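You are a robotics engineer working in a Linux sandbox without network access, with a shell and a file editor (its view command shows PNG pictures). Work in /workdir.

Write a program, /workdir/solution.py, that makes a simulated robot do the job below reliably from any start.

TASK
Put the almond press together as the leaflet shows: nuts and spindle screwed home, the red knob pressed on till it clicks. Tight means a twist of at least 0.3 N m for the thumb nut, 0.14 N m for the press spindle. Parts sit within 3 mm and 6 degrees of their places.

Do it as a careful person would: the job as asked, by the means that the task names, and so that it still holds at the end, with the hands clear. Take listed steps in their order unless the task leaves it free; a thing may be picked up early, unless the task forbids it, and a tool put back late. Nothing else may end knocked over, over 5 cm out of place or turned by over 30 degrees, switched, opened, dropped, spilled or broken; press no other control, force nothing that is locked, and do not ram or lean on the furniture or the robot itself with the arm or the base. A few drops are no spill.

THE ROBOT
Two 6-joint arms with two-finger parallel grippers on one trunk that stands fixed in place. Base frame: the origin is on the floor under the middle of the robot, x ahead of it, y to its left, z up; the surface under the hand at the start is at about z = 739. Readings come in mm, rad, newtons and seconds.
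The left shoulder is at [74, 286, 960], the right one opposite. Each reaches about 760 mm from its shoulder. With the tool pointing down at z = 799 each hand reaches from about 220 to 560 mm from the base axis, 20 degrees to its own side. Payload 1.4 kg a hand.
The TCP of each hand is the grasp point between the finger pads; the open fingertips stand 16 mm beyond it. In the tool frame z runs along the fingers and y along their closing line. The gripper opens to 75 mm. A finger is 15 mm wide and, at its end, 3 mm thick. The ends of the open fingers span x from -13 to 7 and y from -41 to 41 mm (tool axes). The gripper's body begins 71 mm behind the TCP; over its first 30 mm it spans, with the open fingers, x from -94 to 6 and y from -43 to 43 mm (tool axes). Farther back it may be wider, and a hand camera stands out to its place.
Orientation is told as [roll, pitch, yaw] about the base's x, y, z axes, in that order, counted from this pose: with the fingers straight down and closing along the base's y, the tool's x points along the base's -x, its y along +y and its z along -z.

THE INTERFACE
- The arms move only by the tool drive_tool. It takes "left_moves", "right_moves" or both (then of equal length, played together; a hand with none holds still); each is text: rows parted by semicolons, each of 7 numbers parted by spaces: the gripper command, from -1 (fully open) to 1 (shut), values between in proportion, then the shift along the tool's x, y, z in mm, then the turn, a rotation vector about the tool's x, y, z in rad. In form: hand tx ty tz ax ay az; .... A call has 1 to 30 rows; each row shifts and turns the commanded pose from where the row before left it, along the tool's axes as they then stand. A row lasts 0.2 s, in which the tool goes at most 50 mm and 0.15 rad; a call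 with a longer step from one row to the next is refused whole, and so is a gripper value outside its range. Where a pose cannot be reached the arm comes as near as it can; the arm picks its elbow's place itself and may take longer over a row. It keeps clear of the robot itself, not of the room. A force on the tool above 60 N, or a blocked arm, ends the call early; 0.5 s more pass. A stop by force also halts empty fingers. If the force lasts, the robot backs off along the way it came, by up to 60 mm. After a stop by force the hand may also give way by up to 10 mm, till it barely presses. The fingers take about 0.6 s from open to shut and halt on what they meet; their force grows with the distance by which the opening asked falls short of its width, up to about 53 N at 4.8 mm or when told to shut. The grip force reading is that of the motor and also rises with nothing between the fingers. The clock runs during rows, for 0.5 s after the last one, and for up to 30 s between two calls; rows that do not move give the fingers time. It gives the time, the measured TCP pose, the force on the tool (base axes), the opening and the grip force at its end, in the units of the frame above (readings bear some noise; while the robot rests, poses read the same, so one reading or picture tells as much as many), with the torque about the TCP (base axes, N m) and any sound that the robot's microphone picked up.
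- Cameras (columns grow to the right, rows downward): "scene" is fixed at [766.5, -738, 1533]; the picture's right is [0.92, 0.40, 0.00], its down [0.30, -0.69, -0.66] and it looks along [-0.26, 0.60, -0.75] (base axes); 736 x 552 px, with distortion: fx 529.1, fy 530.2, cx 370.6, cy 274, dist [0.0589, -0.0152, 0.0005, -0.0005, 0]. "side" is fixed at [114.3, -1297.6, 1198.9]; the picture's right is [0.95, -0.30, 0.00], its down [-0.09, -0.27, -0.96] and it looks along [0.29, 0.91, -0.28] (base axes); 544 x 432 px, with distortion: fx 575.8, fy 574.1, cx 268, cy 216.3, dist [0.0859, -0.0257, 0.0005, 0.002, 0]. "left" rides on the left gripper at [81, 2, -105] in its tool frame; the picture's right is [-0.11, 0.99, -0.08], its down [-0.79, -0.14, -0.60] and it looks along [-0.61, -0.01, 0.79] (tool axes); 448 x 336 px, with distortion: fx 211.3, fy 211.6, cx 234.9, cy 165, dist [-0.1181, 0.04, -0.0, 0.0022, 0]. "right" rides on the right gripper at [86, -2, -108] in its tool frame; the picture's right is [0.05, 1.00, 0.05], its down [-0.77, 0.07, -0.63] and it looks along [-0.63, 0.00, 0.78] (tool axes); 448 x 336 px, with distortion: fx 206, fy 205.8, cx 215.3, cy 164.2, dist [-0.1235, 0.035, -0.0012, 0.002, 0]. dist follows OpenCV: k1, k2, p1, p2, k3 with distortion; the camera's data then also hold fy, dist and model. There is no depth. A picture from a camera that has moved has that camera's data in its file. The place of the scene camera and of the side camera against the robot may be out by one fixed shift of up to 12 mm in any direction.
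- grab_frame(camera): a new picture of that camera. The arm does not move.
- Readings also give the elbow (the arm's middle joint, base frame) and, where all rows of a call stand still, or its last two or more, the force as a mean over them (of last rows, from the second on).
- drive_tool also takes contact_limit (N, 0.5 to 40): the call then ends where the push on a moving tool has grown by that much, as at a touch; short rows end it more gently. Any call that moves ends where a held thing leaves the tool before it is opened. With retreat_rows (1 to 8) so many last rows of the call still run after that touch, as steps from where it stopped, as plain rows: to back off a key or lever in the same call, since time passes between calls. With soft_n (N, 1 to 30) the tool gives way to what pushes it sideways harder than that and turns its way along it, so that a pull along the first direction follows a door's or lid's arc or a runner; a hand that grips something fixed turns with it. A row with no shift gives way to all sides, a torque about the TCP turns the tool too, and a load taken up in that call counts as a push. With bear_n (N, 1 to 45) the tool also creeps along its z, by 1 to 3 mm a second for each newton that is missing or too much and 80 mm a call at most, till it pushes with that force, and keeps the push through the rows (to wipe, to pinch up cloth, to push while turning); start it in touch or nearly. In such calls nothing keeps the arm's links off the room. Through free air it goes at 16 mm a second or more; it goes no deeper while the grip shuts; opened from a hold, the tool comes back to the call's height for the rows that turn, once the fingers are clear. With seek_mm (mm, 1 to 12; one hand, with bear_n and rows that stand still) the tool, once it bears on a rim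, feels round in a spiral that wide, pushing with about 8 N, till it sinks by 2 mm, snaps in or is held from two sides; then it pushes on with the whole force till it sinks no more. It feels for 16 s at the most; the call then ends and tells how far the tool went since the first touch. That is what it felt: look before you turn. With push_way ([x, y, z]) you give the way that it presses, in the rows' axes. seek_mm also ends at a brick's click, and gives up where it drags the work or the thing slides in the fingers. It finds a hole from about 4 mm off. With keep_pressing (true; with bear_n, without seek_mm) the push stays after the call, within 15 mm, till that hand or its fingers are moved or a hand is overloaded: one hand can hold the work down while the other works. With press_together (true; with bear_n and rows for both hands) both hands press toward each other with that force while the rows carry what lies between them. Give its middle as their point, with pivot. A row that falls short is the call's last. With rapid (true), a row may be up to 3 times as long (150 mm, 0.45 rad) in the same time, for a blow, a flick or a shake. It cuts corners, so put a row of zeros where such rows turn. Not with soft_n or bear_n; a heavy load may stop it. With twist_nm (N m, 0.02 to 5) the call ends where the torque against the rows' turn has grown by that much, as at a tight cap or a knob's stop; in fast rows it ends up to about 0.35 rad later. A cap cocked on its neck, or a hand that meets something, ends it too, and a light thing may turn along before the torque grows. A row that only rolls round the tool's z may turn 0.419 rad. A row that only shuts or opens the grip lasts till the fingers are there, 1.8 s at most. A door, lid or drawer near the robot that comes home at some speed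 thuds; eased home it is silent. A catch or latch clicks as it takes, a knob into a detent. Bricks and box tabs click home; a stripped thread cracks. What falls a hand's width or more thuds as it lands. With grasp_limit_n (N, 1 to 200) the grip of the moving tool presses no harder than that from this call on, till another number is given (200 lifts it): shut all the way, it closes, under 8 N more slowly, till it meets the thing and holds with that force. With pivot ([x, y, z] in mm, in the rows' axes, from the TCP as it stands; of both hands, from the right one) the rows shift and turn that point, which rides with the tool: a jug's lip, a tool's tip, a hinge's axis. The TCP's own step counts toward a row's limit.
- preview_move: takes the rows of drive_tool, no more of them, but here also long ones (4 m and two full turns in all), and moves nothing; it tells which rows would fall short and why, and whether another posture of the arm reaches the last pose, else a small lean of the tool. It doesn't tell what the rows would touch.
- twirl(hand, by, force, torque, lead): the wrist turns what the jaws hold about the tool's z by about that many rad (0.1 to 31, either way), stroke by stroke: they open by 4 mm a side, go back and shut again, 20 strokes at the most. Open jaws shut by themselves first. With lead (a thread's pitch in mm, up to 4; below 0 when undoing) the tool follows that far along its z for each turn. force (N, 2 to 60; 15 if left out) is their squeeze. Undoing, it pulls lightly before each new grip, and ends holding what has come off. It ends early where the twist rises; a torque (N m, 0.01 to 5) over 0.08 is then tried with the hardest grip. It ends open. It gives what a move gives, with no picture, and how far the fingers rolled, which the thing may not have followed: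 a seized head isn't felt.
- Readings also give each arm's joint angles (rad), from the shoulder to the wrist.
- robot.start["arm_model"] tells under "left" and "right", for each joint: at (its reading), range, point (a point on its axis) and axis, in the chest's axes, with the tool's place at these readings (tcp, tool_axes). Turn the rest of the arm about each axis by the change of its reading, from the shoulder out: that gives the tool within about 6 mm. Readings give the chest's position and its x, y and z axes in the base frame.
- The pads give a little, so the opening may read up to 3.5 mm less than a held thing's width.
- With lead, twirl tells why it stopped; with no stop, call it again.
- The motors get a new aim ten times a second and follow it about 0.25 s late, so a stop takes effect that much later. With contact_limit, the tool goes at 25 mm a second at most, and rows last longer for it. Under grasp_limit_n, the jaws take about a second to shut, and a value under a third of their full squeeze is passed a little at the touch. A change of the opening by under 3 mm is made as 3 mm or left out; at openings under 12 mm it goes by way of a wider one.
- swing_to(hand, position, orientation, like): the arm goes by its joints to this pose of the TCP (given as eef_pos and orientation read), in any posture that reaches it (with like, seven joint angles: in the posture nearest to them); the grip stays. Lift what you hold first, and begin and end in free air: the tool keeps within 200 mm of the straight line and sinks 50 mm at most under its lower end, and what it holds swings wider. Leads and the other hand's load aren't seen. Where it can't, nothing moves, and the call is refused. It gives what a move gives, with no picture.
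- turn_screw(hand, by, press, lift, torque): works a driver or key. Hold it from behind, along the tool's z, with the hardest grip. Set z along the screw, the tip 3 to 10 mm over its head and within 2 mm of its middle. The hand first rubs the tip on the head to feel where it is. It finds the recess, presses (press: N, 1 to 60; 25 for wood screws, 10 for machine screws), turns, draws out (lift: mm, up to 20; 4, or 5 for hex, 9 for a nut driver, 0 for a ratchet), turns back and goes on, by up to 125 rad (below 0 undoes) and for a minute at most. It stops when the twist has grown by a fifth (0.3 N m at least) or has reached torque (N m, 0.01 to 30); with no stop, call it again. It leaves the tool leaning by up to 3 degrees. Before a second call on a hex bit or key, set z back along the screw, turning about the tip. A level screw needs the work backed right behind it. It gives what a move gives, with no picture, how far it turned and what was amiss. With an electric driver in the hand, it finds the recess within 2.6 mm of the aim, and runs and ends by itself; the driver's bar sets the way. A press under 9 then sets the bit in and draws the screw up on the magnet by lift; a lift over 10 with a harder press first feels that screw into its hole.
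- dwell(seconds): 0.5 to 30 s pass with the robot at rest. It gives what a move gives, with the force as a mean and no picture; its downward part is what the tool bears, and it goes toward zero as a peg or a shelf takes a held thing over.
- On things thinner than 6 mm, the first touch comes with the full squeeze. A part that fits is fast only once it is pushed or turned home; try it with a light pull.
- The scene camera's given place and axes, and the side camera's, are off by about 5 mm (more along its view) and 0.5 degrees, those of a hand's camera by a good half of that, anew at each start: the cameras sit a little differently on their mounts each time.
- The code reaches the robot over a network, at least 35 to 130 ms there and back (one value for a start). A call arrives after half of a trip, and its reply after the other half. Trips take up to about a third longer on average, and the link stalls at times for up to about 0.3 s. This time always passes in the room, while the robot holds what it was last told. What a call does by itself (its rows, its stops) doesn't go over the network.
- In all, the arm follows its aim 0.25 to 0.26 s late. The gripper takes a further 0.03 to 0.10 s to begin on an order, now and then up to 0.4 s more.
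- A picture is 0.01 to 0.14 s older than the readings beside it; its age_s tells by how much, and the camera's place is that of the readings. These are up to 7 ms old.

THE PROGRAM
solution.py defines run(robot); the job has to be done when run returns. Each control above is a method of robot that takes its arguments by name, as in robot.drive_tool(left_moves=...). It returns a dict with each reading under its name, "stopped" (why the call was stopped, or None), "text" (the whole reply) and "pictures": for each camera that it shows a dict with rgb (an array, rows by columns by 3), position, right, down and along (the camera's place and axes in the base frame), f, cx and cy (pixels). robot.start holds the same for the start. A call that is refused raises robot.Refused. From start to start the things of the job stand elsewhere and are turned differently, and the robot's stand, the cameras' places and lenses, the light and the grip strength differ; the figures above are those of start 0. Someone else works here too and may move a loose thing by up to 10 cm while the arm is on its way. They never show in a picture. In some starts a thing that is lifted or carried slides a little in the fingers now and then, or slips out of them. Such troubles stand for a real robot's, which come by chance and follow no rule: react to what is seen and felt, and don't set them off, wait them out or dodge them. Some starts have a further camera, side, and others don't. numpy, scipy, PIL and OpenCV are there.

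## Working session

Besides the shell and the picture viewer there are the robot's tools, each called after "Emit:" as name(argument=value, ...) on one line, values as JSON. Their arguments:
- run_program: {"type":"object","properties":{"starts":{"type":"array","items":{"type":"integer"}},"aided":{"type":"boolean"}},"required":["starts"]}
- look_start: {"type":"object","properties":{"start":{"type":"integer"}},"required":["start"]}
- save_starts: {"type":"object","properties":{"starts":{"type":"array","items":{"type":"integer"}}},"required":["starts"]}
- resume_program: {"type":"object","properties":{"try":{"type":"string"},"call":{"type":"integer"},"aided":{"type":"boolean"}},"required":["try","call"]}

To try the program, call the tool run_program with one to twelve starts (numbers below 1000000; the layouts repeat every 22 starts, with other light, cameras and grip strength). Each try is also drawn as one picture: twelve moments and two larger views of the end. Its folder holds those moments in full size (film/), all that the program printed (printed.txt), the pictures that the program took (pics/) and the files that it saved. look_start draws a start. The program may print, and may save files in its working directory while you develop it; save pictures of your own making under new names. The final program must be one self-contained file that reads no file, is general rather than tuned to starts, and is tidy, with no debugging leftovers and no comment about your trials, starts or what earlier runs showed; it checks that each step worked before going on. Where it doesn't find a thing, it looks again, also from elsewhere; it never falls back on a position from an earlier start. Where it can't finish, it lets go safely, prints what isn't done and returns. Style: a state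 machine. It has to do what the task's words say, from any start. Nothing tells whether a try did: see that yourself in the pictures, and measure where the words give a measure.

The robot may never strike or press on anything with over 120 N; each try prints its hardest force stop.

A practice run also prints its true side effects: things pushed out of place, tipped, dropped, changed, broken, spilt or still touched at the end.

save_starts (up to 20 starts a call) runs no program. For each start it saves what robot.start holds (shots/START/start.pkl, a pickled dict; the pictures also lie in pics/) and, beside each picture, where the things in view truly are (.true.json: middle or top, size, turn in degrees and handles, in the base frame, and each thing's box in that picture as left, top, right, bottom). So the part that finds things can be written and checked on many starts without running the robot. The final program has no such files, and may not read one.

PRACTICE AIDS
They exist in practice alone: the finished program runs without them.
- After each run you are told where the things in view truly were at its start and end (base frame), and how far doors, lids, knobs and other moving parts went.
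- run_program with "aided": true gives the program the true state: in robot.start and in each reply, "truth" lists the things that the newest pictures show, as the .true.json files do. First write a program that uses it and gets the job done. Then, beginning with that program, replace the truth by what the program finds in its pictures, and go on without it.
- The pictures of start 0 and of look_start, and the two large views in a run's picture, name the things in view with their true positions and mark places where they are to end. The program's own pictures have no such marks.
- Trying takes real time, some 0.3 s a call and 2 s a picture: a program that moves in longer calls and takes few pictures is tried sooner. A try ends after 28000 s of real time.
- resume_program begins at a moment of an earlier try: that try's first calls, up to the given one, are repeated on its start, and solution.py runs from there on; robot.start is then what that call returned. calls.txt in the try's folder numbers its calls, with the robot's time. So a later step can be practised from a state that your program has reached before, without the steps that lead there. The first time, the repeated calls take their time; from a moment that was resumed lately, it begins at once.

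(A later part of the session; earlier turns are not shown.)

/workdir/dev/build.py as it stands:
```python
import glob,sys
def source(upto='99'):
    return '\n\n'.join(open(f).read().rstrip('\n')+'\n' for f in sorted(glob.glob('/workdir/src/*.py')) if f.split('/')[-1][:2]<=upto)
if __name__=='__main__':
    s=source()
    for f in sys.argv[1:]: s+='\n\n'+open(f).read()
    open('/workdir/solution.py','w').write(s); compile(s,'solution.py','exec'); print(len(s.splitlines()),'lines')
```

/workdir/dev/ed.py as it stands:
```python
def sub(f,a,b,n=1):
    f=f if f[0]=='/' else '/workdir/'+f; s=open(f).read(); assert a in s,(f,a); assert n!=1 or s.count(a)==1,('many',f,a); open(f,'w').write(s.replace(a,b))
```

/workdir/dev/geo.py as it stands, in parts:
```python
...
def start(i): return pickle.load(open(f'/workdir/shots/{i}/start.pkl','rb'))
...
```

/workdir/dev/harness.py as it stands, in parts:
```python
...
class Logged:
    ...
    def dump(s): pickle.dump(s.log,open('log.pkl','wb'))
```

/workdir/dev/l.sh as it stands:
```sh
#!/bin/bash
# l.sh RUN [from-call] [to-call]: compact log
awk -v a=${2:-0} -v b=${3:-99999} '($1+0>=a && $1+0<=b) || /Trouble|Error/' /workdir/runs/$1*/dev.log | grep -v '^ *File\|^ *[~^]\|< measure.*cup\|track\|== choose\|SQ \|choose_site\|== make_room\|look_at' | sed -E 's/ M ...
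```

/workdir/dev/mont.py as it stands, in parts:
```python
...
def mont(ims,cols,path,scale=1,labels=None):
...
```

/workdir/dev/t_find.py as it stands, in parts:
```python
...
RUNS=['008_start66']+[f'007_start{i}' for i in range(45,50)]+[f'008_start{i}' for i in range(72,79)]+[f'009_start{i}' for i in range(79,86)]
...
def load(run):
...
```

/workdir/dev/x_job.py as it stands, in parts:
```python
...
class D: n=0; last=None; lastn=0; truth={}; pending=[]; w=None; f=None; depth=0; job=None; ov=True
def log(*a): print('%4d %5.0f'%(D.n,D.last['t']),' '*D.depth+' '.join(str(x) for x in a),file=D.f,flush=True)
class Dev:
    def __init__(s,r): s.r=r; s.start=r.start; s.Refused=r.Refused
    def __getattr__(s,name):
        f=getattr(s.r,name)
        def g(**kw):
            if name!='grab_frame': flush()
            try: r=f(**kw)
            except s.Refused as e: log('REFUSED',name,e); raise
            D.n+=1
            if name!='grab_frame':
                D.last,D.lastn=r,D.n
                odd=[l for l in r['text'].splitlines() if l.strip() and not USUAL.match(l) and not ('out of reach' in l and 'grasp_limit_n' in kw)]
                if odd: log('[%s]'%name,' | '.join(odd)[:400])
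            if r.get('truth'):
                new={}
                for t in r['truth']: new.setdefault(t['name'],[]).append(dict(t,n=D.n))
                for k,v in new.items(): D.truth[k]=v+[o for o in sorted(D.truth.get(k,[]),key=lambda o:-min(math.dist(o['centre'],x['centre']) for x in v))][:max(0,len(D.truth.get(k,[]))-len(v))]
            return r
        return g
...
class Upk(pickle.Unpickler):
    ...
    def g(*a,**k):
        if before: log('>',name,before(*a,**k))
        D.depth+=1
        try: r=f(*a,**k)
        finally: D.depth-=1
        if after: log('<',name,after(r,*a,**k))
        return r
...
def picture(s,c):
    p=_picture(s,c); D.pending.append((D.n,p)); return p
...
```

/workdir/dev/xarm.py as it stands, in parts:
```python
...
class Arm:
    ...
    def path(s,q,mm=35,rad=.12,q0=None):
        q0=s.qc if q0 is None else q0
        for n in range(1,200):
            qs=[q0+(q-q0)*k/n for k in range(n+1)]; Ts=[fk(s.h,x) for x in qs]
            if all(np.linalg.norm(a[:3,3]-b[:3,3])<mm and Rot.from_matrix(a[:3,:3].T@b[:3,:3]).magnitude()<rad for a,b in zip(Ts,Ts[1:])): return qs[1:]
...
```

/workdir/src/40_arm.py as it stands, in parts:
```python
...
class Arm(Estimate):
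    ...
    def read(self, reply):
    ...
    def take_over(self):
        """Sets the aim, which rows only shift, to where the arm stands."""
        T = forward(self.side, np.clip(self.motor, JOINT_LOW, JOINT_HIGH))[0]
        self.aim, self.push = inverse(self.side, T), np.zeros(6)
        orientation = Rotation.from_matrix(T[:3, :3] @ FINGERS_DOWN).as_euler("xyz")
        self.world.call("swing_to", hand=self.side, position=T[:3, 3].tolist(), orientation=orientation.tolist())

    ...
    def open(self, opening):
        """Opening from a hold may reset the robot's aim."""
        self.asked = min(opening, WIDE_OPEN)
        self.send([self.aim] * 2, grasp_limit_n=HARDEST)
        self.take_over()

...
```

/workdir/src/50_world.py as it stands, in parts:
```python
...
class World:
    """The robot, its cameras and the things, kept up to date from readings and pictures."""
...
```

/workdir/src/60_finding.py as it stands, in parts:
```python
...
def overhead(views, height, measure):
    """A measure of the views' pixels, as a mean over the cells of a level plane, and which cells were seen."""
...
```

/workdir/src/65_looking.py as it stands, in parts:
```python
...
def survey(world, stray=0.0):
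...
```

Emit:
run_program(starts=[89,94,96,98,99,101], aided=true)

```text
start 89: the program ran to its end; ended at 1915 s after 872 calls; force stops 0; side effects: none; picture: runs/023_start89/film.png
truly, at the start (base frame, mm): press base middle [517.0, -262.0, 846.0], turned 79.0 degrees; catch cup middle [276.0, -217.0, 764.0], turned -13.0 degrees; cup strainer middle [500.0, 150.0, 758.0], turned -10.0 degrees; drip pan middle [450.0, -29.0, 757.0], turned -118.0 degrees; sieve plate middle [582.0, 246.0, 755.0], turned 28.0 degrees; pulp basket middle [659.0, -68.0, 774.0], turned 49.0 degrees; press ram middle [572.0, 74.0, 778.0], turned -34.0 degrees; thrust cap middle [382.0, -457.0, 752.0], turned 163.0 degrees; press yoke middle [225.0, -721.0, 755.0], turned -170.0 degrees; spacer tube middle [577.0, -457.0, 801.0], turned 170.0 degrees; spacer tube middle [571.0, -520.0, 801.0], turned -178.0 degrees; press spindle middle [363.0, -620.0, 756.0], turned 0.0 degrees; press knob middle [314.0, -98.0, 753.0], turned -28.0 degrees; thumb nut middle [248.0, -322.0, 753.0], turned -81.0 degrees; thumb nut middle [413.0, -633.0, 753.0], turned 179.0 degrees
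truly, at the end (base frame, mm): press base middle [463.0, -230.0, 846.0], turned 89.0 degrees; catch cup middle [525.0, -230.0, 785.0], turned -74.0 degrees; cup strainer middle [525.0, -230.0, 800.0], turned -51.0 degrees; drip pan middle [447.0, -229.0, 829.0], turned 90.0 degrees; sieve plate middle [429.0, -230.0, 832.0], turned 7.0 degrees; pulp basket middle [428.0, -230.0, 855.0], turned 60.0 degrees; press ram middle [428.0, -230.0, 859.0], turned -65.0 degrees; thrust cap middle [429.0, -229.0, 890.0], turned -158.0 degrees; press yoke middle [430.0, -230.0, 929.0], turned -91.0 degrees; spacer tube middle [429.0, -305.0, 868.0], turned -176.0 degrees; spacer tube middle [431.0, -155.0, 868.0], turned -136.0 degrees; press spindle middle [430.0, -230.0, 940.0], turned -156.0 degrees; press knob middle [430.0, -230.0, 978.0], turned -129.0 degrees; thumb nut middle [431.0, -154.0, 941.0], turned 123.0 degrees; thumb nut middle [428.0, -305.0, 941.0], turned -78.0 degrees; spindle holder middle [571.0, -520.0, 760.0], turned -96.0 degrees

start 94: the program ran to its end; ended at 256 s after 89 calls; force stops 0; side effects: none; picture: runs/023_start94/film.png
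truly, at the start (base frame, mm): press base middle [478.0, -173.0, 841.0], turned 127.0 degrees; catch cup middle [481.0, 237.0, 758.0], turned -57.0 degrees; cup strainer middle [565.0, 2.0, 752.0], turned 59.0 degrees; drip pan middle [332.0, 109.0, 751.0], turned 13.0 degrees; sieve plate middle [325.0, 290.0, 749.0], turned -169.0 degrees; pulp basket middle [482.0, 110.0, 768.0], turned -165.0 degrees; press ram middle [620.0, 137.0, 772.0], turned -65.0 degrees; thrust cap middle [392.0, -374.0, 746.0], turned -10.0 degrees; press yoke middle [464.0, -473.0, 749.0], turned 101.0 degrees; spacer tube middle [586.0, -366.0, 795.0], turned 20.0 degrees; spacer tube middle [588.0, -430.0, 795.0], turned 163.0 degrees; press spindle middle [362.0, -484.0, 750.0], turned -67.0 degrees; press knob middle [660.0, -296.0, 747.0], turned -90.0 degrees; thumb nut middle [379.0, -530.0, 747.0], turned 102.0 degrees; thumb nut middle [302.0, -390.0, 747.0], turned -47.0 degrees
truly, at the end (base frame, mm): press base middle [478.0, -173.0, 841.0], turned 127.0 degrees; catch cup middle [481.0, 237.0, 758.0], turned -57.0 degrees; cup strainer middle [565.0, 2.0, 752.0], turned 59.0 degrees; drip pan middle [332.0, 109.0, 751.0], turned 13.0 degrees; sieve plate middle [325.0, 290.0, 749.0], turned -169.0 degrees; pulp basket middle [482.0, 110.0, 768.0], turned -165.0 degrees; press ram middle [620.0, 137.0, 772.0], turned -65.0 degrees; thrust cap middle [392.0, -374.0, 746.0], turned -10.0 degrees; press yoke middle [464.0, -473.0, 749.0], turned 101.0 degrees; spacer tube middle [586.0, -366.0, 795.0], turned 20.0 degrees; spacer tube middle [588.0, -430.0, 795.0], turned 163.0 degrees; press spindle middle [362.0, -484.0, 750.0], turned -67.0 degrees; press knob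 middle [660.0, -296.0, 747.0], turned -90.0 degrees; thumb nut middle [379.0, -530.0, 747.0], turned 102.0 degrees; thumb nut middle [302.0, -390.0, 747.0], turned -47.0 degrees
Not fitted: cup, strainer, pan, sieve, basket, ram, cap, tube, tube, yoke, nut, nut, spindle, knob. Last trouble: the base is not to be seen.

start 96: the program ran to its end; ended at 168 s after 105 calls; force stops 0; side effects: none; picture: runs/023_start96/film.png
truly, at the start (base frame, mm): press base middle [620.0, 189.0, 833.0], turned 90.0 degrees; catch cup middle [477.0, 330.0, 751.0], turned 51.0 degrees; cup strainer middle [176.0, 527.0, 745.0], turned -36.0 degrees; drip pan middle [387.0, 190.0, 744.0], turned -51.0 degrees; sieve plate middle [372.0, -44.0, 742.0], turned -152.0 degrees; pulp basket middle [407.0, 592.0, 761.0], turned 108.0 degrees; press ram middle [428.0, 452.0, 765.0], turned -6.0 degrees; thrust cap middle [376.0, -174.0, 739.0], turned -179.0 degrees; press yoke middle [503.0, -145.0, 742.0], turned 124.0 degrees; spacer tube middle [579.0, 3.0, 788.0], turned 140.0 degrees; spacer tube middle [593.0, -58.0, 788.0], turned 139.0 degrees; press spindle middle [480.0, 25.0, 743.0], turned -111.0 degrees; press knob middle [416.0, -246.0, 740.0], turned -3.0 degrees; thumb nut middle [411.0, 21.0, 741.0], turned -141.0 degrees; thumb nut middle [277.0, 531.0, 741.0], turned -37.0 degrees
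truly, at the end (base frame, mm): press base middle [620.0, 189.0, 833.0], turned 90.0 degrees; catch cup middle [477.0, 330.0, 751.0], turned 51.0 degrees; cup strainer middle [176.0, 527.0, 745.0], turned -36.0 degrees; drip pan middle [387.0, 190.0, 744.0], turned -51.0 degrees; sieve plate middle [372.0, -44.0, 742.0], turned -152.0 degrees; pulp basket middle [407.0, 592.0, 761.0], turned 108.0 degrees; press ram middle [428.0, 452.0, 765.0], turned -6.0 degrees; thrust cap middle [376.0, -174.0, 739.0], turned -179.0 degrees; press yoke middle [503.0, -145.0, 742.0], turned 124.0 degrees; spacer tube middle [579.0, 3.0, 788.0], turned 140.0 degrees; spacer tube middle [593.0, -58.0, 788.0], turned 139.0 degrees; press spindle middle [480.0, 25.0, 743.0], turned -111.0 degrees; press knob middle [416.0, -246.0, 740.0], turned -3.0 degrees; thumb nut middle [411.0, 21.0, 741.0], turned -141.0 degrees; thumb nut middle [277.0, 531.0, 741.0], turned -37.0 degrees; almond press leaflet middle [621.0, 543.0, 873.0], turned -78.0 degrees
Not fitted: cup, strainer, pan, sieve, basket, ram, cap, tube, tube, yoke, nut, nut, spindle, knob. Last trouble: there is no place for the base within reach.

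start 98: the program ran to its end; ended at 2427 s after 1077 calls; force stops 0; side effects: none; picture: runs/023_start98/film.png
truly, at the start (base frame, mm): press base middle [500.0, 118.0, 846.0], turned -100.0 degrees; catch cup middle [325.0, 264.0, 764.0], turned 45.0 degrees; cup strainer middle [375.0, -239.0, 758.0], turned 44.0 degrees; drip pan middle [455.0, 328.0, 757.0], turned 174.0 degrees; sieve plate middle [316.0, 605.0, 756.0], turned 13.0 degrees; pulp basket middle [479.0, 557.0, 775.0], turned -84.0 degrees; press ram middle [600.0, 364.0, 779.0], turned -97.0 degrees; thrust cap middle [330.0, -283.0, 753.0], turned -172.0 degrees; press yoke middle [486.0, -29.0, 756.0], turned 174.0 degrees; spacer tube middle [516.0, -143.0, 801.0], turned 49.0 degrees; spacer tube middle [494.0, -202.0, 801.0], turned 106.0 degrees; press spindle middle [597.0, -226.0, 757.0], turned -164.0 degrees; press knob middle [632.0, -300.0, 754.0], turned -3.0 degrees; thumb nut middle [284.0, 382.0, 754.0], turned 166.0 degrees; thumb nut middle [328.0, -111.0, 754.0], turned -40.0 degrees; spindle holder middle [494.0, -202.0, 760.0], turned -110.0 degrees
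truly, at the end (base frame, mm): press base middle [354.0, 129.0, 846.0], turned -100.0 degrees; catch cup middle [294.0, 140.0, 785.0], turned 66.0 degrees; cup strainer middle [295.0, 140.0, 801.0], turned 51.0 degrees; drip pan middle [367.0, 129.0, 830.0], turned -98.0 degrees; sieve plate middle [387.0, 126.0, 832.0], turned -64.0 degrees; pulp basket middle [386.0, 126.0, 855.0], turned 167.0 degrees; press ram middle [386.0, 126.0, 859.0], turned -136.0 degrees; thrust cap middle [387.0, 127.0, 890.0], turned -161.0 degrees; press yoke middle [387.0, 123.0, 929.0], turned 80.0 degrees; spacer tube middle [374.0, 49.0, 868.0], turned 77.0 degrees; spacer tube middle [400.0, 197.0, 868.0], turned 137.0 degrees; press spindle middle [387.0, 123.0, 940.0], turned 156.0 degrees; press knob middle [387.0, 123.0, 977.0], turned 18.0 degrees; thumb nut middle [375.0, 49.0, 940.0], turned -19.0 degrees; thumb nut middle [399.0, 197.0, 940.0], turned -93.0 degrees; spindle holder middle [494.0, -202.0, 760.0], turned -110.0 degrees

start 99: the program ran to its end; ended at 2016 s after 913 calls; force stops 0; side effects: none; picture: runs/023_start99/film.png
truly, at the start (base frame, mm): press base middle [486.0, -118.0, 846.0], turned -83.0 degrees; catch cup middle [330.0, -133.0, 767.0], turned -158.0 degrees; cup strainer middle [658.0, -458.0, 761.0], turned 29.0 degrees; drip pan middle [540.0, 177.0, 760.0], turned 140.0 degrees; sieve plate middle [356.0, -475.0, 758.0], turned -16.0 degrees; pulp basket middle [544.0, 371.0, 777.0], turned 176.0 degrees; press ram middle [713.0, -124.0, 780.0], turned -141.0 degrees; thrust cap middle [467.0, -463.0, 755.0], turned 152.0 degrees; press yoke middle [558.0, -399.0, 758.0], turned -88.0 degrees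; spacer tube middle [710.0, -220.0, 802.0], turned -51.0 degrees; spacer tube middle [698.0, -280.0, 802.0], turned -171.0 degrees; press spindle middle [415.0, -399.0, 759.0], turned 178.0 degrees; press knob middle [349.0, 209.0, 756.0], turned 74.0 degrees; thumb nut middle [430.0, 11.0, 757.0], turned -27.0 degrees; thumb nut middle [322.0, -279.0, 757.0], turned -20.0 degrees
truly, at the end (base frame, mm): press base middle [372.0, -129.0, 846.0], turned -81.0 degrees; catch cup middle [315.0, -138.0, 787.0], turned -172.0 degrees; cup strainer middle [316.0, -139.0, 802.0], turned 77.0 degrees; drip pan middle [386.0, -126.0, 830.0], turned -81.0 degrees; sieve plate middle [404.0, -123.0, 832.0], turned 43.0 degrees; pulp basket middle [404.0, -123.0, 855.0], turned 103.0 degrees; press ram middle [403.0, -124.0, 859.0], turned -94.0 degrees; thrust cap middle [403.0, -124.0, 889.0], turned -159.0 degrees; press yoke middle [404.0, -123.0, 927.0], turned 98.0 degrees; spacer tube middle [415.0, -196.0, 868.0], turned -45.0 degrees; spacer tube middle [394.0, -51.0, 868.0], turned -141.0 degrees; press spindle middle [404.0, -123.0, 937.0], turned 169.0 degrees; press knob middle [404.0, -123.0, 974.0], turned 42.0 degrees; thumb nut middle [415.0, -196.0, 938.0], turned -175.0 degrees; thumb nut middle [393.0, -51.0, 938.0], turned -50.0 degrees

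start 101: the program ran to its end; ended at 2614 s after 1145 calls; force stops 0; side effects: none; picture: runs/023_start101/film.png
truly, at the start (base frame, mm): press base middle [516.0, 257.0, 841.0], turned 8.0 degrees; catch cup middle [258.0, 151.0, 759.0], turned 2.0 degrees; cup strainer middle [165.0, 466.0, 753.0], turned -96.0 degrees; drip pan middle [503.0, 455.0, 752.0], turned -122.0 degrees; sieve plate middle [516.0, -200.0, 750.0], turned -147.0 degrees; pulp basket middle [292.0, 511.0, 769.0], turned -119.0 degrees; press ram middle [283.0, 334.0, 773.0], turned 155.0 degrees; thrust cap middle [306.0, 249.0, 747.0], turned 7.0 degrees; press yoke middle [378.0, 118.0, 750.0], turned -92.0 degrees; spacer tube middle [627.0, 14.0, 796.0], turned -58.0 degrees; spacer tube middle [613.0, -47.0, 796.0], turned 98.0 degrees; press spindle middle [485.0, -105.0, 751.0], turned -78.0 degrees; press knob middle [389.0, 667.0, 748.0], turned 100.0 degrees; thumb nut middle [292.0, 93.0, 748.0], turned -61.0 degrees; thumb nut middle [307.0, -24.0, 748.0], turned 70.0 degrees
truly, at the end (base frame, mm): press base middle [342.0, 142.0, 841.0], turned -52.0 degrees; catch cup middle [294.0, 104.0, 780.0], turned -29.0 degrees; cup strainer middle [295.0, 105.0, 796.0], turned 81.0 degrees; drip pan middle [352.0, 149.0, 825.0], turned -52.0 degrees; sieve plate middle [367.0, 162.0, 827.0], turned -101.0 degrees; pulp basket middle [367.0, 162.0, 851.0], turned -174.0 degrees; press ram middle [366.0, 162.0, 855.0], turned 143.0 degrees; thrust cap middle [367.0, 162.0, 886.0], turned 35.0 degrees; press yoke middle [368.0, 162.0, 925.0], turned 127.0 degrees; spacer tube middle [415.0, 103.0, 864.0], turned -38.0 degrees; spacer tube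 middle [323.0, 223.0, 864.0], turned 138.0 degrees; press spindle middle [368.0, 162.0, 936.0], turned -93.0 degrees; press knob middle [368.0, 162.0, 974.0], turned 27.0 degrees; thumb nut middle [415.0, 102.0, 937.0], turned 80.0 degrees; thumb nut middle [322.0, 223.0, 937.0], turned -81.0 degrees
```

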